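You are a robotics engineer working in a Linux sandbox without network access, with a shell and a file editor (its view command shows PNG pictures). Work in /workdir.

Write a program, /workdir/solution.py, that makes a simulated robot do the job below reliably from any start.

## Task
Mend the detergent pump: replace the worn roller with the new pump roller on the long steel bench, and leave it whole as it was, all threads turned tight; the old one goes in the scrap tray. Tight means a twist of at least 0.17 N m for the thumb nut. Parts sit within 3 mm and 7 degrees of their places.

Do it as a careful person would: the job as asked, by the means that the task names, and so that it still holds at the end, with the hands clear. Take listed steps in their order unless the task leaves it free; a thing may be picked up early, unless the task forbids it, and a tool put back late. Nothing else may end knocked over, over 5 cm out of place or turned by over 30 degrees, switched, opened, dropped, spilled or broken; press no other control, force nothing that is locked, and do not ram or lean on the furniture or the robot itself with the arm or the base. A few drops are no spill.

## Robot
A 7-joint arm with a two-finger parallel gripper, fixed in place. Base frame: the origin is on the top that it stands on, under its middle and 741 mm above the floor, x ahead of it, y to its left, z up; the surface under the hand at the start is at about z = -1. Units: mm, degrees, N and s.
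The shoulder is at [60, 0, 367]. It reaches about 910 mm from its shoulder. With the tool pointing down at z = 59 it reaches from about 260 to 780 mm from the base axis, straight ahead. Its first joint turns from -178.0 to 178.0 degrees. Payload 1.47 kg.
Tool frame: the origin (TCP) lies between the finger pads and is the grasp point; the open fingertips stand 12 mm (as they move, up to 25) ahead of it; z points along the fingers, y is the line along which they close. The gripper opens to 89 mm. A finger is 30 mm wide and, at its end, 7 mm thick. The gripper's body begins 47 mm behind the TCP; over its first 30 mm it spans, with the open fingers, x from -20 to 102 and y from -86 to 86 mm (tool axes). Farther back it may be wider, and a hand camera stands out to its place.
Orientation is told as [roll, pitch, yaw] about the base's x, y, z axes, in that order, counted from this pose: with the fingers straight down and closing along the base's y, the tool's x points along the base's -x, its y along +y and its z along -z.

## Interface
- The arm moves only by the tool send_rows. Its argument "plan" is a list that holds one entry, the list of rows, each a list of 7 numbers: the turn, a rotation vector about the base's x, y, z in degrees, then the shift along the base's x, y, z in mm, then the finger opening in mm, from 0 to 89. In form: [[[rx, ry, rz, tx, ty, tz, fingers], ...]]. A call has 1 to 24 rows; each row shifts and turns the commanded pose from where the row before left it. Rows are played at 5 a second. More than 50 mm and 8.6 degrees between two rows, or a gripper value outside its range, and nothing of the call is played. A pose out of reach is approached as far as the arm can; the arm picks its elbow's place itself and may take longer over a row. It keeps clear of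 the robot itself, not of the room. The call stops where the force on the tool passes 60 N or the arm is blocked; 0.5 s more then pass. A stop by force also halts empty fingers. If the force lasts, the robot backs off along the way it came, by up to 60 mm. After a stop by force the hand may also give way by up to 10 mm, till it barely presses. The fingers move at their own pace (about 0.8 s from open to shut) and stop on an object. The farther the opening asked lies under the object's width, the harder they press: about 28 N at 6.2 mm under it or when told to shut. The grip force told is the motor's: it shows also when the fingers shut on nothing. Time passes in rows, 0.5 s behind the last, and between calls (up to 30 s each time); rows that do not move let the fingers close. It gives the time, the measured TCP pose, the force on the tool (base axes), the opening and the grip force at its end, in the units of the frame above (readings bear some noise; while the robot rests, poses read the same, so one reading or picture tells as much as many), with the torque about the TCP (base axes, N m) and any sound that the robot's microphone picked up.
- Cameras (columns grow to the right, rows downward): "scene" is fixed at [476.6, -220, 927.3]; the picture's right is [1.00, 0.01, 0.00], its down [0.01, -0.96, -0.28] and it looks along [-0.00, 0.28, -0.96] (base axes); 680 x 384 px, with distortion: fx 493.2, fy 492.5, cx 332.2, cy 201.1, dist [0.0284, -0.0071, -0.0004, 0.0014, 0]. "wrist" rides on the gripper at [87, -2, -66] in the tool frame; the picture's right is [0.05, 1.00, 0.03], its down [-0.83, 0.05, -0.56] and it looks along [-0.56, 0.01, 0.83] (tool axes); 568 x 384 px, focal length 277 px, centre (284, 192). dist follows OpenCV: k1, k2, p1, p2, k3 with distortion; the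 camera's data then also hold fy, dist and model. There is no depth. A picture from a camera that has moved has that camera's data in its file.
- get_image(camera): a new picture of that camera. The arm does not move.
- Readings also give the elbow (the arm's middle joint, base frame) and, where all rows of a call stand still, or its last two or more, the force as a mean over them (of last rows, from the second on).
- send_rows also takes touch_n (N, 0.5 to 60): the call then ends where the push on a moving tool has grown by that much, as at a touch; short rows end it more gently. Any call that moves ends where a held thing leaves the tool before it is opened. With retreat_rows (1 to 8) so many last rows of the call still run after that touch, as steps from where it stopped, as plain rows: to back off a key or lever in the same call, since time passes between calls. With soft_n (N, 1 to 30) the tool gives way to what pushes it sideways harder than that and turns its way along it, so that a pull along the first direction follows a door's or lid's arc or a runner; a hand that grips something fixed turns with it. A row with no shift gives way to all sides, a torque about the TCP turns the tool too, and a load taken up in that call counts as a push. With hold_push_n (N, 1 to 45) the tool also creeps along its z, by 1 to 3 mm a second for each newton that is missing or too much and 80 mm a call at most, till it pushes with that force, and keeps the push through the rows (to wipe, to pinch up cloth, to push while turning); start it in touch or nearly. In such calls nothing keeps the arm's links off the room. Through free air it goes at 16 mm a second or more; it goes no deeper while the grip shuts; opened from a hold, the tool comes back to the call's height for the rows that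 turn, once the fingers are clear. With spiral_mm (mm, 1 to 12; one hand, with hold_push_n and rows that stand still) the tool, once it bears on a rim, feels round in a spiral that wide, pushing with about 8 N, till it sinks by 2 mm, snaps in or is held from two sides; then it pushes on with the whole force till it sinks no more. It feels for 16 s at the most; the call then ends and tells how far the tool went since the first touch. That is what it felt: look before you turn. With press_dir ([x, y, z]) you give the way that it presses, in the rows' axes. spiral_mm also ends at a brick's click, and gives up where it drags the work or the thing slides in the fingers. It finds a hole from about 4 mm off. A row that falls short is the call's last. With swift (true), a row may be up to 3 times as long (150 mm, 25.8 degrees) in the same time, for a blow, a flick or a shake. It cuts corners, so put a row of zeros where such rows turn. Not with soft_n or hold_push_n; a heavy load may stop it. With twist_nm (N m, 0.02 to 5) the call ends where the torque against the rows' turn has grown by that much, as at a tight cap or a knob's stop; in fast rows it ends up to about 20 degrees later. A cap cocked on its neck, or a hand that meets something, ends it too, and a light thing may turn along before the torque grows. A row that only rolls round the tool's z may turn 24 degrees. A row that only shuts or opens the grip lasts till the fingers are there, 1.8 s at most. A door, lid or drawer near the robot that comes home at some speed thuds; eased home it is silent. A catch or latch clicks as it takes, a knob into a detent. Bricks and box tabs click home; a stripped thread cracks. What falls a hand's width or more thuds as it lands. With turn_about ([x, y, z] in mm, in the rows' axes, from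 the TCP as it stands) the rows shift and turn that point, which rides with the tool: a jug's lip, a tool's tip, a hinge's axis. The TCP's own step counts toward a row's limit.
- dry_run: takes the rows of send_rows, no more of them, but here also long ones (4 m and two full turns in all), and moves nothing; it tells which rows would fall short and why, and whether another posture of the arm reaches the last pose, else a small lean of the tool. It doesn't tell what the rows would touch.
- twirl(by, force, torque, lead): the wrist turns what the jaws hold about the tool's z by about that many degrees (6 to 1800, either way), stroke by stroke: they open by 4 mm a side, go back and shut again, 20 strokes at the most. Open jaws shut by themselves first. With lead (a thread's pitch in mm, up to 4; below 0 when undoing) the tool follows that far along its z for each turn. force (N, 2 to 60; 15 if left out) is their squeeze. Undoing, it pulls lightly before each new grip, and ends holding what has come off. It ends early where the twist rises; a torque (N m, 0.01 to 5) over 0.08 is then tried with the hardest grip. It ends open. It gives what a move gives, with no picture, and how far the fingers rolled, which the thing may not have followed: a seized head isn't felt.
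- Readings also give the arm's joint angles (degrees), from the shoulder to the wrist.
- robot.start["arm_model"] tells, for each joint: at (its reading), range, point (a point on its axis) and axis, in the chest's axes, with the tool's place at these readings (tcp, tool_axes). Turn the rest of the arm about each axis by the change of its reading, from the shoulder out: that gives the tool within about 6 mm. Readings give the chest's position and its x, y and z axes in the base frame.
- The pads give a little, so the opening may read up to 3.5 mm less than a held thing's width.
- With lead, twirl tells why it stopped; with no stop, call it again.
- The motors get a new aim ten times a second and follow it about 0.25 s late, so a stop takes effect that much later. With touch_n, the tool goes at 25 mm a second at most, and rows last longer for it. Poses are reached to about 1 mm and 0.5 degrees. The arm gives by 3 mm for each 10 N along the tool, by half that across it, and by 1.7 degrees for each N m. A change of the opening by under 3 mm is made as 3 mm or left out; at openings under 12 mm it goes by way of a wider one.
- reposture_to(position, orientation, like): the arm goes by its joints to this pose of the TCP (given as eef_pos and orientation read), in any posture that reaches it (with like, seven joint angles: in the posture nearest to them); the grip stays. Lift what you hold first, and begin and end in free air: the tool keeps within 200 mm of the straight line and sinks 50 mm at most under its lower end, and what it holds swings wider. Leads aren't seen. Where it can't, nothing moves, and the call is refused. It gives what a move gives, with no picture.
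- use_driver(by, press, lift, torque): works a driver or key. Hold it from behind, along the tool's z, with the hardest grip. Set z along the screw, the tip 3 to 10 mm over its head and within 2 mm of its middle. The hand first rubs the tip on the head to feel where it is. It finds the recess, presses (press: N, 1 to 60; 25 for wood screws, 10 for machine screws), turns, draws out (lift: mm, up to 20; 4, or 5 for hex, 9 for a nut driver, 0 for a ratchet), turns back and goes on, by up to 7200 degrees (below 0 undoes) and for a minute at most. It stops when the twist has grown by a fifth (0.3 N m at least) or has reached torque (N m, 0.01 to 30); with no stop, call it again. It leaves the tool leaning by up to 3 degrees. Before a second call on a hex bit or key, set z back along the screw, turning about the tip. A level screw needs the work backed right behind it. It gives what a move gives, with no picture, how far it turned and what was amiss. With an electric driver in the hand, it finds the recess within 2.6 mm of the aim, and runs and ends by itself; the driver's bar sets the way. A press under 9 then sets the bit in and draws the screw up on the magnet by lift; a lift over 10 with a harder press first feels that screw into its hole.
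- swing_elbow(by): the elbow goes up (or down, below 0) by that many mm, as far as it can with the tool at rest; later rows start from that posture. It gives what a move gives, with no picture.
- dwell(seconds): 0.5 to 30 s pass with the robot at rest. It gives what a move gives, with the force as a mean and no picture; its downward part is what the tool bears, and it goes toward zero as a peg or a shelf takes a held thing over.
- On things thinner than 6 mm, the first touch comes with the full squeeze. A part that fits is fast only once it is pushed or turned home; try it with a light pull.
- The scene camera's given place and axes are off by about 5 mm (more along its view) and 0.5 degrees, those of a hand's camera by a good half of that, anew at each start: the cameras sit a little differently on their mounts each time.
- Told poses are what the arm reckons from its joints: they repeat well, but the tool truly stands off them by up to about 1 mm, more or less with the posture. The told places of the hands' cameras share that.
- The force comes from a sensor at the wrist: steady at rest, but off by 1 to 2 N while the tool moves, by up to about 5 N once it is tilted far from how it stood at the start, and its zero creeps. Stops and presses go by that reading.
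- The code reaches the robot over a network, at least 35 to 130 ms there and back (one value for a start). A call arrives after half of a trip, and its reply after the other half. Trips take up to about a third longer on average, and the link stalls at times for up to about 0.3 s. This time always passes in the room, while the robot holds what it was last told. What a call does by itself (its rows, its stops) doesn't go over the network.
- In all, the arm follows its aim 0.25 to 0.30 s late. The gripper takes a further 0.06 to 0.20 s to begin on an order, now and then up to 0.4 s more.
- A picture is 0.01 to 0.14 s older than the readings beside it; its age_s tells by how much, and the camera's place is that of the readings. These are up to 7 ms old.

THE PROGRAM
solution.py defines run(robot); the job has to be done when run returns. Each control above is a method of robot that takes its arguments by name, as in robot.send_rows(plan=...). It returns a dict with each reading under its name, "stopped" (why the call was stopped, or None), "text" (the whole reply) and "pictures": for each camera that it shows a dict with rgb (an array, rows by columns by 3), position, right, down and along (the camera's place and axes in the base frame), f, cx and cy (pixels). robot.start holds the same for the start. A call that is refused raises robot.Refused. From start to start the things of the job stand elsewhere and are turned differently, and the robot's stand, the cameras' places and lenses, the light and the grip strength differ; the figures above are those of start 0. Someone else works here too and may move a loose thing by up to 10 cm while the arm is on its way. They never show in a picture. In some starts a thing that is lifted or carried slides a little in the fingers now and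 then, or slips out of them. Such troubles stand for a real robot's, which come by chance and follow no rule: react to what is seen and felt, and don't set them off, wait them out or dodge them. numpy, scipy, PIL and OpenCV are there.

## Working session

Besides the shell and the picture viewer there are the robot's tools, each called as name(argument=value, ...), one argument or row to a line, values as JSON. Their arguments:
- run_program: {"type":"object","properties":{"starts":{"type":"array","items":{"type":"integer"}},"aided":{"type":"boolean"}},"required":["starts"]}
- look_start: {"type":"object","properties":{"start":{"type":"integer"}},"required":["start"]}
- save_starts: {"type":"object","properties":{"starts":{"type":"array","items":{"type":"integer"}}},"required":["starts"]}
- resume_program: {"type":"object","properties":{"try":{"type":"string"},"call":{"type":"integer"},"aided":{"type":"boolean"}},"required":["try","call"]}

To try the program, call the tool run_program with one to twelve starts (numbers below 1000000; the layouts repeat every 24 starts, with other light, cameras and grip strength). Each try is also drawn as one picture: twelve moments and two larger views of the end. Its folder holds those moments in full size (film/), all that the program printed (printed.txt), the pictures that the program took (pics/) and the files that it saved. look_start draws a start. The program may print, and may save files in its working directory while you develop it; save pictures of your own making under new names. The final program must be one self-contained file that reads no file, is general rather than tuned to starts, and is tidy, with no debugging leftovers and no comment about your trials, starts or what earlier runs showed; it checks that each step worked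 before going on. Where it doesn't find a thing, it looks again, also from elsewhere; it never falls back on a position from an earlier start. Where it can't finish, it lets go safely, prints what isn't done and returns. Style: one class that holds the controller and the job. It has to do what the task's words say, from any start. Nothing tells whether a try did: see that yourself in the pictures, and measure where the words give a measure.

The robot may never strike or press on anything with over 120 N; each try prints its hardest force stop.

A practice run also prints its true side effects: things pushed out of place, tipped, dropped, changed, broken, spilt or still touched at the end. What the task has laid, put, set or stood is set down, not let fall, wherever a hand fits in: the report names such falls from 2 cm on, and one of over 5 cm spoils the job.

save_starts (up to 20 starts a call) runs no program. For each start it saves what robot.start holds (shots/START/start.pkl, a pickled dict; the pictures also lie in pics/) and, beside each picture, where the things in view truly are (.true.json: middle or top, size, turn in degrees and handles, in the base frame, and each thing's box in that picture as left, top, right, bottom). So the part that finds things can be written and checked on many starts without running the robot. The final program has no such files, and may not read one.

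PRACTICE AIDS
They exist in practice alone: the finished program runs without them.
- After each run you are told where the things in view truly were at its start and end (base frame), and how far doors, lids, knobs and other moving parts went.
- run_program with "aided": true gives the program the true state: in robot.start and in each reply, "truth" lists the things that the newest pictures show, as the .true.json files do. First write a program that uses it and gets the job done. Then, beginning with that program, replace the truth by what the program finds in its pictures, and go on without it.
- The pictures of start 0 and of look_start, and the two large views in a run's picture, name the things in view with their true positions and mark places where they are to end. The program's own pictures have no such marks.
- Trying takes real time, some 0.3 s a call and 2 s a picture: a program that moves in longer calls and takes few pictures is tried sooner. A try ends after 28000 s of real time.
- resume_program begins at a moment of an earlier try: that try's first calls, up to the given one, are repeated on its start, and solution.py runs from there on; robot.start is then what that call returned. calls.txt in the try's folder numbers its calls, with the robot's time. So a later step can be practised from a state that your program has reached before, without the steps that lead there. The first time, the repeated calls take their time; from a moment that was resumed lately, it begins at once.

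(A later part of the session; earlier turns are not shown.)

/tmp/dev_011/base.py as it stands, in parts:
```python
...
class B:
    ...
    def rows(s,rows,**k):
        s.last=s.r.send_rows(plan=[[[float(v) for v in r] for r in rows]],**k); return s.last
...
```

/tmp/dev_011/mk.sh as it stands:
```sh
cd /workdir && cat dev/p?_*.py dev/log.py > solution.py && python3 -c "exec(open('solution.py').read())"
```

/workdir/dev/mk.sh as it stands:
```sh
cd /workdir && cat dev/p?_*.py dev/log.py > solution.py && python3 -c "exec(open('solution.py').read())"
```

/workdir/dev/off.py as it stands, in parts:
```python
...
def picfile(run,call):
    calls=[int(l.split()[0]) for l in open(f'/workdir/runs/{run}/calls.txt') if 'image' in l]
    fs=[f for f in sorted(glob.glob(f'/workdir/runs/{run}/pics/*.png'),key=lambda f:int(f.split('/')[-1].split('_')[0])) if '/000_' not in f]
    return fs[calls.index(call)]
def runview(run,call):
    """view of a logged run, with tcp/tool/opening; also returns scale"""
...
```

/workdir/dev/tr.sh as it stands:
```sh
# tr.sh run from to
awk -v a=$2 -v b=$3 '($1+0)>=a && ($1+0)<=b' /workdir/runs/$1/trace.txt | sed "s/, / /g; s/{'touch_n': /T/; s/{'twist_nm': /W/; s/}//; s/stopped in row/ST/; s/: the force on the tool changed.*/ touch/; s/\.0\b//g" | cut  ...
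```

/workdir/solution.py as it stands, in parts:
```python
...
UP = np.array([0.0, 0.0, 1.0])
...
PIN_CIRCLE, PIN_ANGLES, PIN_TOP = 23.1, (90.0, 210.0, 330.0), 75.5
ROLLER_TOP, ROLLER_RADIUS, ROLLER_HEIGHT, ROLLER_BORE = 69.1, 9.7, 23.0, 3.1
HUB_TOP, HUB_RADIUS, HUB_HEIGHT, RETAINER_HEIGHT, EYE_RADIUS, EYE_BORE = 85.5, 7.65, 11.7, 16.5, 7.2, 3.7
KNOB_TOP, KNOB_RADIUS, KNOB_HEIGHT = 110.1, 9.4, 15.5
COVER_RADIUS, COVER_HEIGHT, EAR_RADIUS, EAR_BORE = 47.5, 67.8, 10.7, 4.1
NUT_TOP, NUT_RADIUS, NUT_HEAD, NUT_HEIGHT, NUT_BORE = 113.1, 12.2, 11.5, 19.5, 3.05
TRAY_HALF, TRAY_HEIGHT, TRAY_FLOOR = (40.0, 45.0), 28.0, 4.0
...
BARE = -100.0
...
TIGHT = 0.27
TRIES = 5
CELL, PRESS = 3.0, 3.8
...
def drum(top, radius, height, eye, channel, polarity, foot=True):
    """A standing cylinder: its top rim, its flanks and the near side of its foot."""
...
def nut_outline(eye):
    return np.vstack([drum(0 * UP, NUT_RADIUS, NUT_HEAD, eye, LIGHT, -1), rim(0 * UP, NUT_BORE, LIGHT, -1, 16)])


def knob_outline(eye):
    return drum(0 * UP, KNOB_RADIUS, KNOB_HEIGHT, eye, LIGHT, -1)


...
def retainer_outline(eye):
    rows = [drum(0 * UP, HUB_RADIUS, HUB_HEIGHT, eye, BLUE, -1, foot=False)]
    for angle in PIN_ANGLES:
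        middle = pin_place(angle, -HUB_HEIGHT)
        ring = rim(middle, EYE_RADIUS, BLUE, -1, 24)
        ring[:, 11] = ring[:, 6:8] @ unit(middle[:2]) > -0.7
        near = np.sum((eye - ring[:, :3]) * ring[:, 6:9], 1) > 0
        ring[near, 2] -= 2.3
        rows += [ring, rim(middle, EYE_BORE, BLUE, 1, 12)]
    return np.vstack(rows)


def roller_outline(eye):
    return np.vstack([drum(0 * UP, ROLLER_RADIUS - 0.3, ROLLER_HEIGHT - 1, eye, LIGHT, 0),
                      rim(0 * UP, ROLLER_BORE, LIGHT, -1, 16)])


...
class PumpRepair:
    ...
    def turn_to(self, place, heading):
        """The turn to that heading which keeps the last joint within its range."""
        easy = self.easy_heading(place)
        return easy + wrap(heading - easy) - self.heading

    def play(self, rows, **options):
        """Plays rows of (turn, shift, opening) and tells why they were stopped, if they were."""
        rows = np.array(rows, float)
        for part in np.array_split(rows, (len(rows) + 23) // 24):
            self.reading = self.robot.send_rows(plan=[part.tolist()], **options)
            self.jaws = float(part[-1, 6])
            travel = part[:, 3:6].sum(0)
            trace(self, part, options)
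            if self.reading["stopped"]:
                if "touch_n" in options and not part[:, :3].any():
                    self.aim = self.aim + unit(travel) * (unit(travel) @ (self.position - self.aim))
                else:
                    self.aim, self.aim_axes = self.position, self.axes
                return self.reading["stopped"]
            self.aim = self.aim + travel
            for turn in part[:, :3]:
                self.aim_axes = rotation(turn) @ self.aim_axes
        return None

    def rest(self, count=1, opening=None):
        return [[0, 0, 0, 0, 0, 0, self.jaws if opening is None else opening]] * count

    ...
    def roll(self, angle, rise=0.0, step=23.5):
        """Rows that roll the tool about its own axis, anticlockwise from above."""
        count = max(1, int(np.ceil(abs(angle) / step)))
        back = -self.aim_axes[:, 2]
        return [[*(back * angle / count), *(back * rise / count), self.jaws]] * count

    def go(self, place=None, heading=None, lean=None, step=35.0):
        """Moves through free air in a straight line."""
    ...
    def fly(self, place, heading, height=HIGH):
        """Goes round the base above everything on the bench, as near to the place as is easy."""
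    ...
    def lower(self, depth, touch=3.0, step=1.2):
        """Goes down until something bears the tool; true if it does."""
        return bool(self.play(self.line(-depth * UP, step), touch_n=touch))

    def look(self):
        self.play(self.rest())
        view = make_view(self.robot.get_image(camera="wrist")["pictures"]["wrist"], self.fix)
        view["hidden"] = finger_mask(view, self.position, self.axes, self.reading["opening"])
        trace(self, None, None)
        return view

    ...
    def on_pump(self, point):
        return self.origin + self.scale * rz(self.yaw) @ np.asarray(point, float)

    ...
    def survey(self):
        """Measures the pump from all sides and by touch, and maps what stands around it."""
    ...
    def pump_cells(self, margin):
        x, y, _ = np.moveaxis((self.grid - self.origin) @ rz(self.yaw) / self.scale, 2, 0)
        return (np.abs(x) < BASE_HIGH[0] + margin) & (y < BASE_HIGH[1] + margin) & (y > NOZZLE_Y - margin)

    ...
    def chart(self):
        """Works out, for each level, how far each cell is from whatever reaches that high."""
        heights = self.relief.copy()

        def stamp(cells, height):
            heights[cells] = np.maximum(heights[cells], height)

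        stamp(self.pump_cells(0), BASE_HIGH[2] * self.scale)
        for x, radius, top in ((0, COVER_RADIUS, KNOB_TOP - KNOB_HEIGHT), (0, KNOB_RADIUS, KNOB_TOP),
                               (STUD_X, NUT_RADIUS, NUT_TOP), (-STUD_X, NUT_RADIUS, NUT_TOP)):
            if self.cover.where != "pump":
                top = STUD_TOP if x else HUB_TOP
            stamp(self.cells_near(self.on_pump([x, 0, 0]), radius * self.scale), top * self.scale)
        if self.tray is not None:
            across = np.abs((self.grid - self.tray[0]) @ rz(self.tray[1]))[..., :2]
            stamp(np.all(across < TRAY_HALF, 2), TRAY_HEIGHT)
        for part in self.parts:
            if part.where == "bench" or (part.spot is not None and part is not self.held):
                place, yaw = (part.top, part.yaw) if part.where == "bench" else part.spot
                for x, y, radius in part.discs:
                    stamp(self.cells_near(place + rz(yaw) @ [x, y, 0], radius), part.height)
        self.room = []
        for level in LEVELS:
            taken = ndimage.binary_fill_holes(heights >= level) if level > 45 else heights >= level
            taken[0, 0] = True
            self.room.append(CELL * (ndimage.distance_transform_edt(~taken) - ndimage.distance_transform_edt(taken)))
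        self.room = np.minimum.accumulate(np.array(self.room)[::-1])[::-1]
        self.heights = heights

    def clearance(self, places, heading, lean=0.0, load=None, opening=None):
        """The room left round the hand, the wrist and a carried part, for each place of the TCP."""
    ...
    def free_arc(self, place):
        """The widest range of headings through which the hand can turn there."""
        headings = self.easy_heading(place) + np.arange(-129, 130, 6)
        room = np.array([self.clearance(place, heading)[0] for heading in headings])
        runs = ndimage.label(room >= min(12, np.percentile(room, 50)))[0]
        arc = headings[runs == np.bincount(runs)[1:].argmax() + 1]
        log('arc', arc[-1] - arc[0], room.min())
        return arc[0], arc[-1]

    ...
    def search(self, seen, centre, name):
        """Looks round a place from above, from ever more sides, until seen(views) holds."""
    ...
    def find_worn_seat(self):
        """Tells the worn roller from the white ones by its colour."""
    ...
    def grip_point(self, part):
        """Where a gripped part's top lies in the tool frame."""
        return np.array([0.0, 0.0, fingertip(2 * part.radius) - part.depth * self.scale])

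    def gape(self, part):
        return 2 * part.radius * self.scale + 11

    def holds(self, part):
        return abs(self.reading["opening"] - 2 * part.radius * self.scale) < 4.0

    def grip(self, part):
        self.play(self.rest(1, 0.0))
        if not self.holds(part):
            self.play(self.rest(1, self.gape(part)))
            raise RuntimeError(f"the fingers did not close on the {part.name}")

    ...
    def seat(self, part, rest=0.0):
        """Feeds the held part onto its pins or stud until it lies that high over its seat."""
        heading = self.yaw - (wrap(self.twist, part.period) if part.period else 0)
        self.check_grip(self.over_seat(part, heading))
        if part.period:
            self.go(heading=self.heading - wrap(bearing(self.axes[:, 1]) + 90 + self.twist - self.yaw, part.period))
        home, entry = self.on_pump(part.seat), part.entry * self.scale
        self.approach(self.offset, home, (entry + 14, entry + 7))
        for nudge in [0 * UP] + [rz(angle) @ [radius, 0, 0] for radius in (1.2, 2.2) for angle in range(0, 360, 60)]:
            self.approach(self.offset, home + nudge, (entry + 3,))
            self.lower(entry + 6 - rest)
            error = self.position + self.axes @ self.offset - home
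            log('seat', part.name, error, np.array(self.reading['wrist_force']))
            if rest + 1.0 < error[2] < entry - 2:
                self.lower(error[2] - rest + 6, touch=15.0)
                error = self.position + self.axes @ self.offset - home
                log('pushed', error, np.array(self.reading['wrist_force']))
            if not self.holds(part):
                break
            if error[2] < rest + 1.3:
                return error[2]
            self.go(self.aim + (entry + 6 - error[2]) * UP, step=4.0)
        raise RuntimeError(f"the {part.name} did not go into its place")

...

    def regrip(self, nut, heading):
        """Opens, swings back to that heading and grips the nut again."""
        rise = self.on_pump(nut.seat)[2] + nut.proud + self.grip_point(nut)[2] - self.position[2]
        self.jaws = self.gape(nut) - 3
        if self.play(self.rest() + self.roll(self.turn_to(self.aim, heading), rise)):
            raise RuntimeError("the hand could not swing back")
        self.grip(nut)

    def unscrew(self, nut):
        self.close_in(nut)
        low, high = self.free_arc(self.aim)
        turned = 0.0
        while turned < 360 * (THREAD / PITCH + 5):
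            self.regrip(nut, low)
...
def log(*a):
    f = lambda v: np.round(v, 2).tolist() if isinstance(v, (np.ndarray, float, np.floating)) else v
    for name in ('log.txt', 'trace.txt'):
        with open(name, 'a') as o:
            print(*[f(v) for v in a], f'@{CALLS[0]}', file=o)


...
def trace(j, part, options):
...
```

```bash
cd /workdir
cat > dev/ed.py <<'E'
def sub(name,old,new,count=1):
    import glob
    p=glob.glob(f'/workdir/dev/{name}_*.py')[0]; s=open(p).read()
    assert old in s,(name,old); assert count!=1 or s.count(old)==1,(name,old,s.count(old))
    open(p,'w').write(s.replace(old,new))
def redo(name,func,new):
    import glob,re
    p=glob.glob(f'/workdir/dev/{name}_*.py')[0]; s=open(p).read()
    m=re.search(r'^( *)def '+func+r'\(',s,re.M); ind=len(m.group(1)); rest=s[m.end():]
    e=re.search(r'\n+(?=^ {0,%d}\S)'%ind,rest,re.M); end=m.end()+(e.start() if e else len(rest.rstrip('\n')))
    open(p,'w').write(s[:m.start()]+new.strip('\n')+s[end:])
E
python3 - <<'E'
exec(open('/workdir/dev/ed.py').read())
sub('p0','85.5, 7.65, 11.7, 16.5, 7.2, 3.7','85.6, 7.5, 12.55, 16.5, 7.1, 3.45')
sub('p0','110.1, 9.4, 15.5','110.1, 9.5, 16.0')
sub('p0','47.5, 67.8, 10.7, 4.1','47.4, 67.8, 10.7, 3.85')
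sub('p0','113.1, 12.2, 11.5, 19.5, 3.05','113.3, 12.3, 12.9, 19.5, 3.3')
sub('p0','69.1, 9.7, 23.0, 3.1','69.1, 9.6, 23.0, 3.15')
sub('p3','drum(0 * UP, NUT_RADIUS, NUT_HEAD, eye','drum(NUT_RADIUS, NUT_HEAD, 0.95, eye')
sub('p3','drum(0 * UP, KNOB_RADIUS, KNOB_HEIGHT, eye','drum(KNOB_RADIUS, KNOB_HEIGHT - 1, 0.0, eye')
sub('p3','drum(0 * UP, HUB_RADIUS, HUB_HEIGHT, eye','drum(HUB_RADIUS, HUB_HEIGHT, 0.8, eye')
sub('p3','drum(0 * UP, ROLLER_RADIUS - 0.3, ROLLER_HEIGHT - 1, eye','drum(ROLLER_RADIUS, ROLLER_HEIGHT - 1.3, 0.1, eye')
sub('p3','-= 2.3','-= 2.65')
sub('p6','''        rows = np.array(rows, float)
''','''        rows = np.array(rows, float)
        rows[:, :6] = np.diff(np.round(np.cumsum(rows[:, :6], 0), 1), axis=0, prepend=0)
''')
sub('p8','''            stamp(np.all(across < TRAY_HALF, 2), TRAY_HEIGHT)
''','''            heights[np.all(across - 10 < TRAY_HALF, 2) & (heights < 80) & ~self.pump_cells(0)] = BARE
            stamp(np.all(across < TRAY_HALF, 2) & np.any(across + 5 > TRAY_HALF, 2), TRAY_HEIGHT)
''')
sub('p8','self.clearance(place, heading)[0]','self.clearance(place + 35 * UP, heading)[0]')
redo('p9','regrip','''
    def regrip(self, nut, heading):
        """Opens, swings back to that heading and grips the nut again, true to its stud."""
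        def miss():
            return self.on_pump(nut.seat) + nut.proud * UP - self.position - self.axes @ self.grip_point(nut)

        self.jaws = self.gape(nut) - 2
        if self.play(self.rest() + self.roll(self.turn_to(self.aim, heading), (miss() + self.position - self.aim)[2])):
            raise RuntimeError("the hand could not swing back")
        if np.linalg.norm(miss()) > 0.8:
            self.go(self.aim + 0.8 * miss())
        self.grip(nut)
''')
sub('p9','''            if rest + 1.0 < error[2] < entry - 2:
                self.lower(error[2] - rest + 6, touch=15.0)
''','''            if error[2] > rest + 1.0:
                self.lower(error[2] - rest + 5, touch=14.0 if error[2] < entry - 3 else 6.0)
''')
redo('p9','run','''
    def recover(self):
        """Gets the hand clear after a mishap, and notes a part that has left it."""
        self.play(self.rest(2))
        part = self.held
        if part and not self.holds(part):
            part.where, part.top, self.held = "lost", self.position + self.axes @ self.offset, None
            self.jaws = self.gape(part)
        self.go(self.aim + 35 * UP, step=10.0)
        self.chart()
        t = self.robot.get_image(camera='scene').get('truth', [])
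        trace(self, None, None)
        log('truth', [(x['name'], x.get('centre'), x.get('tilt')) for x in (t['things'] if isinstance(t, dict) else t) if part and part.name.split()[-1] in x['name']])
        self.look()

    def move(self, part, put):
        """Takes a part and puts it where it is to go, starting afresh after each mishap."""
        for tries_left in reversed(range(TRIES)):
            try:
                if self.held is not part:
                    (self.unscrew if part.where == "pump" and part.name == "thumb nut" else self.take)(part)
                return put(part)
            except RuntimeError as trouble:
                log('MISHAP', part.name, str(trouble), self.position, self.reading['opening'])
                if not tries_left:
                    raise
                self.recover()

    def run(self):
        self.survey()
        np.savez_compressed('map.npz', h=self.heights, yaw=self.yaw)
        for part in (*self.nuts, self.cover, self.retainer):
            self.move(part, self.park)
        self.find_worn_seat()
        self.move(self.worn, self.scrap)
        for part in (self.new, self.retainer, self.cover):
            self.move(part, self.put_back)
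        for nut in self.nuts[::-1]:
            self.move(nut, self.screw)
        self.fly(self.origin, self.yaw)
''')
sub('p0','TRIES = 5','TRIES = 2')
E
sh dev/mk.sh; tail -50 solution.py | head -24
```

```text
        """Takes a part and puts it where it is to go, starting afresh after each mishap."""
        for tries_left in reversed(range(TRIES)):
            try:
                if self.held is not part:
                    (self.unscrew if part.where == "pump" and part.name == "thumb nut" else self.take)(part)
                return put(part)
            except RuntimeError as trouble:
                log('MISHAP', part.name, str(trouble), self.position, self.reading['opening'])
                if not tries_left:
                    raise
                self.recover()

    def run(self):
        self.survey()
        np.savez_compressed('map.npz', h=self.heights, yaw=self.yaw)
        for part in (*self.nuts, self.cover, self.retainer):
            self.move(part, self.park)
        self.find_worn_seat()
        self.move(self.worn, self.scrap)
        for part in (self.new, self.retainer, self.cover):
            self.move(part, self.put_back)
        for nut in self.nuts[::-1]:
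            self.move(nut, self.screw)
        self.fly(self.origin, self.yaw)
```

run_program(
  starts=[1,2,3,4,9,16,20,22],
  aided=true,
)

```text
start 1: the program ran to its end; ended at 727 s after 487 calls; force stops 0; side effects: none; picture: runs/012_start1/film.png
truly, at the start (base frame, mm): pump roller middle [451.0, 343.0, 52.0], turned 28.0 degrees; pump roller middle [485.0, 362.0, 52.0], turned 28.0 degrees; pump roller middle [640.0, 342.0, 7.0], turned 160.0 degrees; roller retainer middle [460.0, 368.0, 71.0], turned 28.0 degrees; pump cover middle [463.0, 362.0, 70.0], turned 28.0 degrees; thumb nut middle [412.0, 335.0, 97.0], turned -47.0 degrees; thumb nut middle [514.0, 390.0, 96.0], turned 28.0 degrees; worn roller middle [452.0, 382.0, 52.0], turned 28.0 degrees; scrap tray top [607.0, 445.0, 0.0], turned 23.0 degrees; draw lever middle [159.0, 397.0, 28.0], turned 13.0 degrees; draw lever middle [142.0, 460.0, 28.0], turned 10.0 degrees; ice cream tap middle [15.0, 355.0, 69.0], turned 13.0 degrees; pivot pin middle [204.0, 429.0, 2.0], turned -75.0 degrees; draw lever middle [175.0, 333.0, 28.0], turned -2.0 degrees; dish soap bottle middle [287.0, 208.0, 126.0], turned -95.0 degrees; leaflet middle [426.0, 571.0, 129.0], turned 13.0 degrees
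truly, at the end (base frame, mm): pump roller middle [452.0, 342.0, 52.0], turned 24.0 degrees; pump roller middle [486.0, 361.0, 52.0], turned 24.0 degrees; pump roller middle [453.0, 381.0, 52.0], turned 151.0 degrees; roller retainer middle [461.0, 367.0, 71.0], turned 29.0 degrees; pump cover middle [464.0, 362.0, 70.0], turned 29.0 degrees; thumb nut middle [413.0, 334.0, 96.0], turned 11.0 degrees; thumb nut middle [515.0, 390.0, 96.0], turned 0.0 degrees; worn roller middle [609.0, 448.0, 11.0], turned 40.0 degrees; scrap tray top [607.0, 445.0, 0.0], turned 23.0 degrees; detergent pump middle [469.0, 353.0, 45.0], turned 29.0 degrees; leaflet middle [426.0, 571.0, 129.0], turned 13.0 degrees; dish soap bottle middle [287.0, 208.0, 126.0], turned -95.0 degrees; carbon cartridge middle [477.0, 110.0, 109.0], turned 97.0 degrees; scrap tray middle [607.0, 445.0, 10.0], turned 23.0 degrees; pivot pin middle [204.0, 429.0, 2.0], turned -75.0 degrees; draw lever middle [175.0, 333.0, 28.0], turned -2.0 degrees
truly, parts that move: pizza box left side turns from 90 (shut) to 0 (open) degrees: 0 at the start, 0 to 0 on the way, 0 at the end; pizza box left front ear turns from 90 (shut) to 0 (open) degrees: 0 at the start, 0 to 0 on the way, 0 at the end; pizza box left back ear turns from 90 (shut) to 0 (open) degrees: 0 at the start, 0 to 0 on the way, 0 at the end; pizza box left lid wing turns from 90 (shut) to 0 (open) degrees: 0 at the start, 0 to 0 on the way, 0 at the end; pizza box lid turns from 90 (shut) to 0 (open) degrees: 0 at the start, 0 to 0 on the way, 0 at the end; pizza box back wall turns from 90 (shut) to 0 (open) degrees: -0 at the start, -0 to -0 on the way, -0 at the end

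start 2: the program ran to its end; ended at 731 s after 472 calls; force stops 0; side effects: none; picture: runs/012_start2/film.png
truly, at the start (base frame, mm): pump roller middle [247.0, -476.0, 58.0], turned -73.0 degrees; pump roller middle [259.0, -515.0, 58.0], turned -73.0 degrees; pump roller middle [194.0, -405.0, 10.0], turned 38.0 degrees; roller retainer middle [270.0, -490.0, 78.0], turned -73.0 degrees; pump cover middle [264.0, -492.0, 77.0], turned -73.0 degrees; thumb nut middle [246.0, -433.0, 105.0], turned 148.0 degrees; thumb nut middle [282.0, -551.0, 104.0], turned -73.0 degrees; worn roller middle [287.0, -485.0, 58.0], turned -73.0 degrees; scrap tray top [239.0, -670.0, 2.0], turned -90.0 degrees; tumbler middle [36.0, -590.0, 44.0], turned 105.0 degrees; pizza box left front ear middle [48.0, -789.0, 0.0], turned to 0.0 degrees (shut 90.0, open 0.0); detergent pump middle [254.0, -495.0, 50.0], turned -73.0 degrees
truly, at the end (base frame, mm): pump roller middle [246.0, -474.0, 58.0], turned -73.0 degrees; pump roller middle [256.0, -514.0, 58.0], turned -74.0 degrees; pump roller middle [285.0, -484.0, 58.0], turned 59.0 degrees; roller retainer middle [268.0, -489.0, 78.0], turned -75.0 degrees; pump cover middle [262.0, -490.0, 77.0], turned -75.0 degrees; thumb nut middle [246.0, -431.0, 104.0], turned -104.0 degrees; thumb nut middle [279.0, -550.0, 104.0], turned -63.0 degrees; worn roller middle [240.0, -671.0, 14.0], turned -75.0 degrees; scrap tray top [239.0, -670.0, 2.0], turned -90.0 degrees; detergent pump middle [252.0, -493.0, 50.0], turned -75.0 degrees; leaflet middle [474.0, -490.0, 131.0], turned -85.0 degrees; scrap tray middle [239.0, -670.0, 12.0], turned -90.0 degrees; tumbler middle [36.0, -590.0, 44.0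], turned 105.0 degrees; pivot pin middle [334.0, -261.0, 5.0], turned -175.0 degrees; draw lever middle [246.0, -217.0, 30.0], turned -90.0 degrees; pizza box left back ear middle [264.0, -771.0, 0.0], turned to 0.0 degrees (shut 90.0, open 0.0)
truly, parts that move: pizza box left front ear turns from 90 (shut) to 0 (open) degrees: 0 at the start, 0 to 0 on the way, 0 at the end; pizza box left side turns from 90 (shut) to 0 (open) degrees: 0 at the start, 0 to 0 on the way, 0 at the end; pizza box left back ear turns from 90 (shut) to 0 (open) degrees: 0 at the start, 0 to 0 on the way, 0 at the end; pizza box left lid wing turns from 90 (shut) to 0 (open) degrees: 0 at the start, 0 to 0 on the way, 0 at the end; pizza box lid turns from 90 (shut) to 0 (open) degrees: 0 at the start, 0 to 0 on the way, 0 at the end; pizza box back wall turns from 90 (shut) to 0 (open) degrees: -0 at the start, -0 to -0 on the way, -0 at the end; pizza box front wall turns from 90 (shut) to 0 (open) degrees: -0 at the start, -0 to -0 on the way, -0 at the end

start 3: the program ran to its end; ended at 725 s after 465 calls; force stops 0; side effects: none; picture: runs/012_start3/film.png
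truly, at the start (base frame, mm): pump roller middle [154.0, 572.0, 57.0], turned 46.0 degrees; pump roller middle [240.0, 428.0, 10.0], turned 179.0 degrees; pump roller middle [143.0, 612.0, 57.0], turned 46.0 degrees; roller retainer middle [156.0, 599.0, 78.0], turned 46.0 degrees; pump cover middle [160.0, 595.0, 77.0], turned 46.0 degrees; thumb nut middle [117.0, 551.0, 105.0], turned -94.0 degrees; thumb nut middle [203.0, 639.0, 105.0], turned 108.0 degrees; worn roller middle [183.0, 602.0, 57.0], turned 46.0 degrees; scrap tray top [246.0, 731.0, 2.0], turned -171.0 degrees; draw lever middle [5.0, 342.0, 30.0], turned 40.0 degrees; pivot pin middle [-41.0, 442.0, 4.0], turned -35.0 degrees; detergent pump middle [168.0, 588.0, 50.0], turned 46.0 degrees; draw lever middle [-79.0, 413.0, 30.0], turned 50.0 degrees; drip tray middle [-37.0, 222.0, 8.0], turned 50.0 degrees; draw lever middle [-149.0, 444.0, 30.0], turned 55.0 degrees; leaflet middle [-3.0, 707.0, 130.0], turned 55.0 degrees
truly, at the end (base frame, mm): pump roller middle [155.0, 572.0, 57.0], turned 46.0 degrees; pump roller middle [184.0, 601.0, 57.0], turned 149.0 degrees; pump roller middle [144.0, 612.0, 57.0], turned 46.0 degrees; roller retainer middle [157.0, 599.0, 78.0], turned 46.0 degrees; pump cover middle [161.0, 595.0, 77.0], turned 46.0 degrees; thumb nut middle [117.0, 551.0, 104.0], turned 32.0 degrees; thumb nut middle [204.0, 639.0, 104.0], turned 77.0 degrees; worn roller middle [247.0, 741.0, 14.0], turned 97.0 degrees; scrap tray top [246.0, 731.0, 2.0], turned -171.0 degrees; detergent pump middle [168.0, 587.0, 50.0], turned 46.0 degrees; leaflet middle [-3.0, 707.0, 130.0], turned 55.0 degrees; scrap tray middle [246.0, 731.0, 12.0], turned -171.0 degrees; pivot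 pin middle [-41.0, 442.0, 4.0], turned -35.0 degrees; pizza box left back ear middle [338.0, 790.0, -1.0], turned to 0.0 degrees (shut 90.0, open 0.0); draw lever middle [5.0, 342.0, 30.0], turned 40.0 degrees; draw lever middle [-79.0, 413.0, 30.0], turned 50.0 degrees
truly, parts that move: pizza box left back ear turns from 90 (shut) to 0 (open) degrees: 0 at the start, 0 to 0 on the way, 0 at the end; pizza box left lid wing turns from 90 (shut) to 0 (open) degrees: 0 at the start, 0 to 0 on the way, 0 at the end; pizza box left side turns from 90 (shut) to 0 (open) degrees: 0 at the start, 0 to 0 on the way, 0 at the end; pizza box left front ear turns from 90 (shut) to 0 (open) degrees: 0 at the start, 0 to 0 on the way, 0 at the end; pizza box back wall turns from 90 (shut) to 0 (open) degrees: -0 at the start, -0 to -0 on the way, -0 at the end; pizza box lid turns from 90 (shut) to 0 (open) degrees: 0 at the start, 0 to 0 on the way, 0 at the end

start 4: the program crashed; ended at 731 s after 497 calls; force stops 0; side effects: dose nut1 is still touched; picture: runs/012_start4/film.png
truly, at the start (base frame, mm): pump roller middle [107.0, 446.0, 49.0], turned 73.0 degrees; pump roller middle [54.0, 285.0, 4.0], turned 69.0 degrees; pump roller middle [80.0, 474.0, 49.0], turned 73.0 degrees; roller retainer middle [96.0, 470.0, 68.0], turned 73.0 degrees; pump cover middle [102.0, 468.0, 67.0], turned 73.0 degrees; thumb nut middle [85.0, 413.0, 92.0], turned 73.0 degrees; thumb nut middle [118.0, 523.0, 94.0], turned -76.0 degrees; worn roller middle [118.0, 483.0, 49.0], turned 73.0 degrees; scrap tray top [147.0, 603.0, -3.0], turned -127.0 degrees; detergent pump middle [111.0, 465.0, 41.0], turned 73.0 degrees; leaflet middle [-98.0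, 595.0, 125.0], turned 56.0 degrees; carbon cartridge middle [257.0, 388.0, 106.0], turned -75.0 degrees; pivot pin middle [-131.0, 328.0, 0.0], turned -34.0 degrees; scrap tray middle [147.0, 603.0, 7.0], turned -127.0 degrees; draw lever middle [-114.0, 234.0, 25.0], turned 47.0 degrees; draw lever middle [-188.0, 280.0, 25.0], turned 64.0 degrees
truly, at the end (base frame, mm): pump roller middle [106.0, 449.0, 49.0], turned 70.0 degrees; pump roller middle [117.0, 486.0, 49.0], turned 35.0 degrees; roller retainer middle [96.0, 473.0, 68.0], turned 74.0 degrees; pump cover middle [101.0, 472.0, 67.0], turned 74.0 degrees; thumb nut middle [85.0, 416.0, 92.0], turned 127.0 degrees; thumb nut middle [116.0, 527.0, 99.0], turned 62.0 degrees; worn roller middle [146.0, 602.0, 8.0], turned 34.0 degrees; scrap tray top [147.0, 603.0, -3.0], turned -127.0 degrees; detergent pump middle [111.0, 468.0, 41.0], turned 74.0 degrees; scrap tray middle [147.0, 603.0, 7.0], turned -127.0 degrees; carbon cartridge middle [257.0, 388.0, 106.0], turned -75.0 degrees; leaflet middle [-98.0, 595.0, 125.0], turned 56.0 degrees; pizza box left back ear middle [241.0, 684.0, -6.0], turned to 0.0 degrees (shut 90.0, open 0.0); pizza box left lid wing middle [157.0, 750.0, -6.0], turned to 0.0 degrees (shut 90.0, open 0.0); pizza box left side middle [330.0, 624.0, -6.0], turned to 0.0 degrees (shut 90.0, open 0.0); pivot pin middle [-131.0, 328.0, 0.0], turned -34.0 degrees
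truly, parts that move: pizza box left back ear turns from 90 (shut) to 0 (open) degrees: 0 at the start, 0 to 0 on the way, 0 at the end; pizza box left side turns from 90 (shut) to 0 (open) degrees: 0 at the start, 0 to 0 on the way, 0 at the end; pizza box left front ear turns from 90 (shut) to 0 (open) degrees: 0 at the start, 0 to 0 on the way, 0 at the end; pizza box left lid wing turns from 90 (shut) to 0 (open) degrees: 0 at the start, 0 to 0 on the way, 0 at the end; pizza box back wall turns from 90 (shut) to 0 (open) degrees: -0 at the start, -0 to -0 on the way, -0 at the end; pizza box lid turns from 90 (shut) to 0 (open) degrees: 0 at the start, 0 to 0 on the way, 0 at the end; pizza box front wall turns from 90 (shut) to 0 (open) degrees: -0 at the start, -0 to -0 on the way, -0 at the end; pizza box wall top turns from 90 (shut) to 0 (open) degrees: 0 at the start, 0 to 0 on the way, 0 at the end
Traceback (most recent call last):
  File "solution.py", line 1260, in run
    PumpRepair(robot).run()
    ~~~~~~~~~~~~~~~~~~~~~^^
  File "solution.py", line 1255, in run
    self.move(nut, self.screw)
    ~~~~~~~~~^^^^^^^^^^^^^^^^^
  File "solution.py", line 1238, in move
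    return put(part)
  File "solution.py", line 1189, in screw
    nut.proud = self.seat(nut, THREAD + 0.3)
                ~~~~~~~~~^^^^^^^^^^^^^^^^^^^
  File "solution.py", line 1113, in seat
    self.approach(self.offset, home + nudge, (entry + 3,))
    ~~~~~~~~~~~~~^^^^^^^^^^^^^^^^^^^^^^^^^^^^^^^^^^^^^^^^^
  File "solution.py", line 659, in approach
    raise RuntimeError("something is in the way")
RuntimeError: something is in the way

start 9: the program crashed; ended at 596 s after 438 calls; force stops 0; side effects: dose nut0 is still touched; picture: runs/012_start9/film.png
truly, at the start (base frame, mm): pump roller middle [112.0, 618.0, 58.0], turned 56.0 degrees; pump roller middle [61.0, 716.0, 11.0], turned 156.0 degrees; pump roller middle [93.0, 655.0, 58.0], turned 56.0 degrees; roller retainer middle [108.0, 645.0, 79.0], turned 56.0 degrees; pump cover middle [113.0, 642.0, 78.0], turned 56.0 degrees; thumb nut middle [79.0, 590.0, 105.0], turned 56.0 degrees; thumb nut middle [147.0, 693.0, 107.0], turned 169.0 degrees; worn roller middle [135.0, 652.0, 58.0], turned 57.0 degrees; scrap tray top [234.0, 766.0, 3.0], turned 69.0 degrees
truly, at the end (base frame, mm): pump roller middle [110.0, 615.0, 58.0], turned 56.0 degrees; pump roller middle [133.0, 650.0, 58.0], turned 56.0 degrees; pump roller middle [91.0, 652.0, 58.0], turned 56.0 degrees; roller retainer middle [106.0, 642.0, 79.0], turned 56.0 degrees; pump cover middle [111.0, 639.0, 78.0], turned 55.0 degrees; thumb nut middle [76.0, 587.0, 114.0], turned -54.0 degrees; thumb nut middle [130.0, 498.0, 9.0], turned 180.0 degrees; worn roller middle [238.0, 779.0, 15.0], turned 66.0 degrees; scrap tray top [234.0, 767.0, 3.0], turned 69.0 degrees; detergent pump middle [120.0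, 633.0, 51.0], turned 56.0 degrees; pivot pin middle [-90.0, 495.0, 5.0], turned -31.0 degrees; leaflet middle [-69.0, 763.0, 131.0], turned 59.0 degrees; draw lever middle [-40.0, 396.0, 31.0], turned 55.0 degrees; draw lever middle [-139.0, 468.0, 31.0], turned 68.0 degrees; scrap tray middle [234.0, 767.0, 13.0], turned 69.0 degrees; draw lever middle [-213.0, 500.0, 31.0], turned 54.0 degrees
truly, parts that move: pizza box left back ear turns from 90 (shut) to 0 (open) degrees: 0 at the start, 0 to 0 on the way, 0 at the end; pizza box left lid wing turns from 90 (shut) to 0 (open) degrees: 0 at the start, 0 to 0 on the way, 0 at the end; pizza box left side turns from 90 (shut) to 0 (open) degrees: 0 at the start, 0 to 0 on the way, 0 at the end; pizza box left front ear turns from 90 (shut) to 0 (open) degrees: 0 at the start, 0 to 0 on the way, 0 at the end; pizza box back wall turns from 90 (shut) to 0 (open) degrees: -0 at the start, -0 to -0 on the way, -0 at the end
Traceback (most recent call last):
  File "solution.py", line 1260, in run
    PumpRepair(robot).run()
    ~~~~~~~~~~~~~~~~~~~~~^^
  File "solution.py", line 1255, in run
    self.move(nut, self.screw)
    ~~~~~~~~~^^^^^^^^^^^^^^^^^
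  File "solution.py", line 1238, in move
    return put(part)
  File "solution.py", line 1189, in screw
    nut.proud = self.seat(nut, THREAD + 0.3)
                ~~~~~~~~~^^^^^^^^^^^^^^^^^^^
  File "solution.py", line 1125, in seat
    self.go(self.aim + (entry + 6 - error[2]) * UP, step=4.0)
    ~~~~~~~^^^^^^^^^^^^^^^^^^^^^^^^^^^^^^^^^^^^^^^^^^^^^^^^^^
  File "solution.py", line 633, in go
    raise RuntimeError(f"the arm did not get where it should ({stopped})")
RuntimeError: the arm did not get where it should (None)

start 16: the program ran to its end; ended at 742 s after 466 calls; force stops 0; side effects: none; picture: runs/012_start16/film.png
truly, at the start (base frame, mm): pump roller middle [283.0, 358.0, 8.0], turned -64.0 degrees; pump roller middle [416.0, 296.0, 55.0], turned 4.0 degrees; pump roller middle [393.0, 330.0, 55.0], turned 4.0 degrees; roller retainer middle [394.0, 313.0, 76.0], turned 4.0 degrees; pump cover middle [395.0, 307.0, 75.0], turned 4.0 degrees; thumb nut middle [333.0, 302.0, 104.0], turned -132.0 degrees; thumb nut middle [456.0, 311.0, 102.0], turned 4.0 degrees; worn roller middle [375.0, 293.0, 55.0], turned 4.0 degrees; scrap tray top [560.0, 251.0, 0.0], turned 90.0 degrees; leaflet middle [370.0, 507.0, 128.0], turned 9.0 degrees; pivot pin middle [151.0, 352.0, 2.0], turned -81.0 degrees; draw lever middle [50.0, 445.0, 28.0], turned 32.0 degrees; detergent pump middle [395.0, 296.0, 48.0], turned 4.0 degrees; draw lever middle [69.0, 354.0, 28.0], turned 19.0 degrees; draw lever middle [90.0, 292.0, 28.0], turned -1.0 degrees; ice cream tap middle [-73.0, 340.0, 62.0], turned 17.0 degrees
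truly, at the end (base frame, mm): pump roller middle [376.0, 292.0, 55.0], turned -84.0 degrees; pump roller middle [417.0, 295.0, 55.0], turned 4.0 degrees; pump roller middle [394.0, 329.0, 55.0], turned 3.0 degrees; roller retainer middle [395.0, 312.0, 76.0], turned 3.0 degrees; pump cover middle [396.0, 306.0, 75.0], turned 4.0 degrees; thumb nut middle [334.0, 302.0, 102.0], turned -146.0 degrees; thumb nut middle [457.0, 309.0, 102.0], turned 66.0 degrees; worn roller middle [560.0, 252.0, 12.0], turned 56.0 degrees; scrap tray top [560.0, 251.0, 0.0], turned 90.0 degrees; detergent pump middle [396.0, 295.0, 48.0], turned 4.0 degrees; leaflet middle [370.0, 507.0, 128.0], turned 9.0 degrees; scrap tray middle [560.0, 251.0, 10.0], turned 90.0 degrees; pivot pin middle [151.0, 352.0, 2.0], turned -81.0 degrees; pizza box left back ear middle [664.0, 317.0, -3.0], turned to 0.0 degrees (shut 90.0, open 0.0); draw lever middle [90.0, 292.0, 28.0], turned -1.0 degrees; pizza box left lid wing middle [657.0, 423.0, -3.0], turned to 0.0 degrees (shut 90.0, open 0.0)
truly, parts that move: pizza box left back ear turns from 90 (shut) to 0 (open) degrees: 0 at the start, 0 to 0 on the way, 0 at the end; pizza box left lid wing turns from 90 (shut) to 0 (open) degrees: 0 at the start, 0 to 0 on the way, 0 at the end; pizza box left side turns from 90 (shut) to 0 (open) degrees: 0 at the start, 0 to 0 on the way, 0 at the end; pizza box left front ear turns from 90 (shut) to 0 (open) degrees: 0 at the start, 0 to 0 on the way, 0 at the end; pizza box lid turns from 90 (shut) to 0 (open) degrees: 0 at the start, 0 to 0 on the way, 0 at the end; pizza box back wall turns from 90 (shut) to 0 (open) degrees: -0 at the start, -0 to -0 on the way, -0 at the end

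start 20: the program ran to its end; ended at 682 s after 453 calls; force stops 0; side effects: none; picture: runs/012_start20/film.png
truly, at the start (base frame, mm): pump roller middle [242.0, 221.0, 51.0], turned 14.0 degrees; pump roller middle [412.0, 357.0, 6.0], turned 123.0 degrees; pump roller middle [253.0, 258.0, 51.0], turned 15.0 degrees; roller retainer middle [257.0, 242.0, 70.0], turned 15.0 degrees; pump cover middle [258.0, 237.0, 69.0], turned 15.0 degrees; thumb nut middle [202.0, 222.0, 96.0], turned 162.0 degrees; thumb nut middle [314.0, 251.0, 95.0], turned 15.0 degrees; worn roller middle [280.0, 231.0, 51.0], turned 15.0 degrees; scrap tray top [426.0, 187.0, -1.0], turned 28.0 degrees; leaflet middle [235.0, 475.0, 127.0], turned 11.0 degrees; detergent pump middle [261.0, 227.0, 44.0], turned 15.0 degrees; scrap tray middle [426.0, 187.0, 9.0], turned 28.0 degrees; pizza box left back ear middle [537.0, 297.0, -4.0], turned to 0.0 degrees (shut 90.0, open 0.0); pizza box left lid wing middle [525.0, 404.0, -4.0], turned to 0.0 degrees (shut 90.0, open 0.0); carbon cartridge middle [483.0, 26.0, 108.0], turned 118.0 degrees; pizza box left side middle [557.0, 192.0, -4.0], turned to 0.0 degrees (shut 90.0, open 0.0)
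truly, at the end (base frame, mm): pump roller middle [244.0, 220.0, 51.0], turned 14.0 degrees; pump roller middle [282.0, 229.0, 51.0], turned 142.0 degrees; pump roller middle [255.0, 257.0, 51.0], turned 14.0 degrees; roller retainer middle [259.0, 241.0, 70.0], turned 14.0 degrees; pump cover middle [260.0, 235.0, 69.0], turned 14.0 degrees; thumb nut middle [204.0, 221.0, 95.0], turned -53.0 degrees; thumb nut middle [316.0, 249.0, 95.0], turned -68.0 degrees; worn roller middle [427.0, 187.0, 10.0], turned 7.0 degrees; scrap tray top [426.0, 187.0, -1.0], turned 28.0 degrees; detergent pump middle [262.0, 225.0, 44.0], turned 14.0 degrees; leaflet middle [235.0, 475.0, 127.0], turned 11.0 degrees; scrap tray middle [426.0, 187.0, 9.0], turned 28.0 degrees; pivot pin middle [48.0, 289.0, 2.0], turned -44.0 degrees; carbon cartridge middle [483.0, 26.0, 108.0], turned 118.0 degrees; tumbler middle [307.0, -17.0, 41.0], turned -98.0 degrees; draw lever middle [-23.0, 257.0, 27.0], turned 3.0 degrees
truly, parts that move: pizza box left back ear turns from 90 (shut) to 0 (open) degrees: 0 at the start, 0 to 0 on the way, 0 at the end; pizza box left lid wing turns from 90 (shut) to 0 (open) degrees: 0 at the start, 0 to 0 on the way, 0 at the end; pizza box left side turns from 90 (shut) to 0 (open) degrees: 0 at the start, 0 to 0 on the way, 0 at the end; pizza box left front ear turns from 90 (shut) to 0 (open) degrees: 0 at the start, 0 to 0 on the way, 0 at the end; pizza box back wall turns from 90 (shut) to 0 (open) degrees: -0 at the start, -0 to -0 on the way, -0 at the end; pizza box lid turns from 90 (shut) to 0 (open) degrees: 0 at the start, 0 to 0 on the way, 0 at the end

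start 22: the program ran to its end; ended at 761 s after 497 calls; force stops 0; side effects: none; picture: runs/012_start22/film.png
truly, at the start (base frame, mm): pump roller middle [235.0, -510.0, 57.0], turned -82.0 degrees; pump roller middle [348.0, -666.0, 11.0], turned -32.0 degrees; pump roller middle [273.0, -525.0, 57.0], turned -82.0 degrees; roller retainer middle [256.0, -527.0, 77.0], turned -82.0 degrees; pump cover middle [250.0, -528.0, 76.0], turned -82.0 degrees; thumb nut middle [241.0, -469.0, 103.0], turned 121.0 degrees; thumb nut middle [258.0, -587.0, 102.0], turned -82.0 degrees; worn roller middle [241.0, -550.0, 57.0], turned -82.0 degrees; scrap tray top [260.0, -667.0, 3.0], turned -91.0 degrees; detergent pump middle [239.0, -530.0, 50.0], turned -82.0 degrees; draw lever middle [241.0, -198.0, 31.0], turned -82.0 degrees; pivot pin middle [334.0, -268.0, 6.0], turned -174.0 degrees; draw lever middle [332.0, -226.0, 31.0], turned -100.0 degrees; scrap tray middle [260.0, -667.0, 13.0], turned -91.0 degrees; drip tray middle [173.0, -75.0, 9.0], turned -84.0 degrees; leaflet middle [481.0, -493.0, 132.0], turned -84.0 degrees
truly, at the end (base frame, mm): pump roller middle [235.0, -508.0, 57.0], turned -81.0 degrees; pump roller middle [240.0, -548.0, 57.0], turned -22.0 degrees; pump roller middle [271.0, -524.0, 57.0], turned -76.0 degrees; roller retainer middle [254.0, -526.0, 77.0], turned -83.0 degrees; pump cover middle [248.0, -527.0, 76.0], turned -83.0 degrees; thumb nut middle [241.0, -468.0, 102.0], turned 61.0 degrees; thumb nut middle [256.0, -586.0, 102.0], turned -117.0 degrees; worn roller middle [251.0, -667.0, 15.0], turned -24.0 degrees; scrap tray top [260.0, -668.0, 3.0], turned -91.0 degrees; detergent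 pump middle [238.0, -528.0, 50.0], turned -83.0 degrees; leaflet middle [481.0, -493.0, 132.0], turned -84.0 degrees; scrap tray middle [260.0, -668.0, 13.0], turned -91.0 degrees; pivot pin middle [334.0, -268.0, 6.0], turned -174.0 degrees; pizza box left back ear middle [280.0, -779.0, 1.0], turned to 0.0 degrees (shut 90.0, open 0.0); pizza box left side middle [173.0, -791.0, 1.0], turned to 0.0 degrees (shut 90.0, open 0.0); pizza box left lid wing middle [387.0, -776.0, 1.0], turned to 0.0 degrees (shut 90.0, open 0.0)
truly, parts that move: pizza box left back ear turns from 90 (shut) to 0 (open) degrees: 0 at the start, 0 to 0 on the way, 0 at the end; pizza box left side turns from 90 (shut) to 0 (open) degrees: 0 at the start, 0 to 0 on the way, 0 at the end; pizza box left lid wing turns from 90 (shut) to 0 (open) degrees: 0 at the start, 0 to 0 on the way, 0 at the end; pizza box left front ear turns from 90 (shut) to 0 (open) degrees: 0 at the start, 0 to 0 on the way, 0 at the end; pizza box front wall turns from 90 (shut) to 0 (open) degrees: -0 at the start, -0 to -0 on the way, -0 at the end; pizza box back wall turns from 90 (shut) to 0 (open) degrees: -0 at the start, -0 to -0 on the way, -0 at the end; pizza box lid turns from 90 (shut) to 0 (open) degrees: 0 at the start, 0 to 0 on the way, 0 at the end
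```

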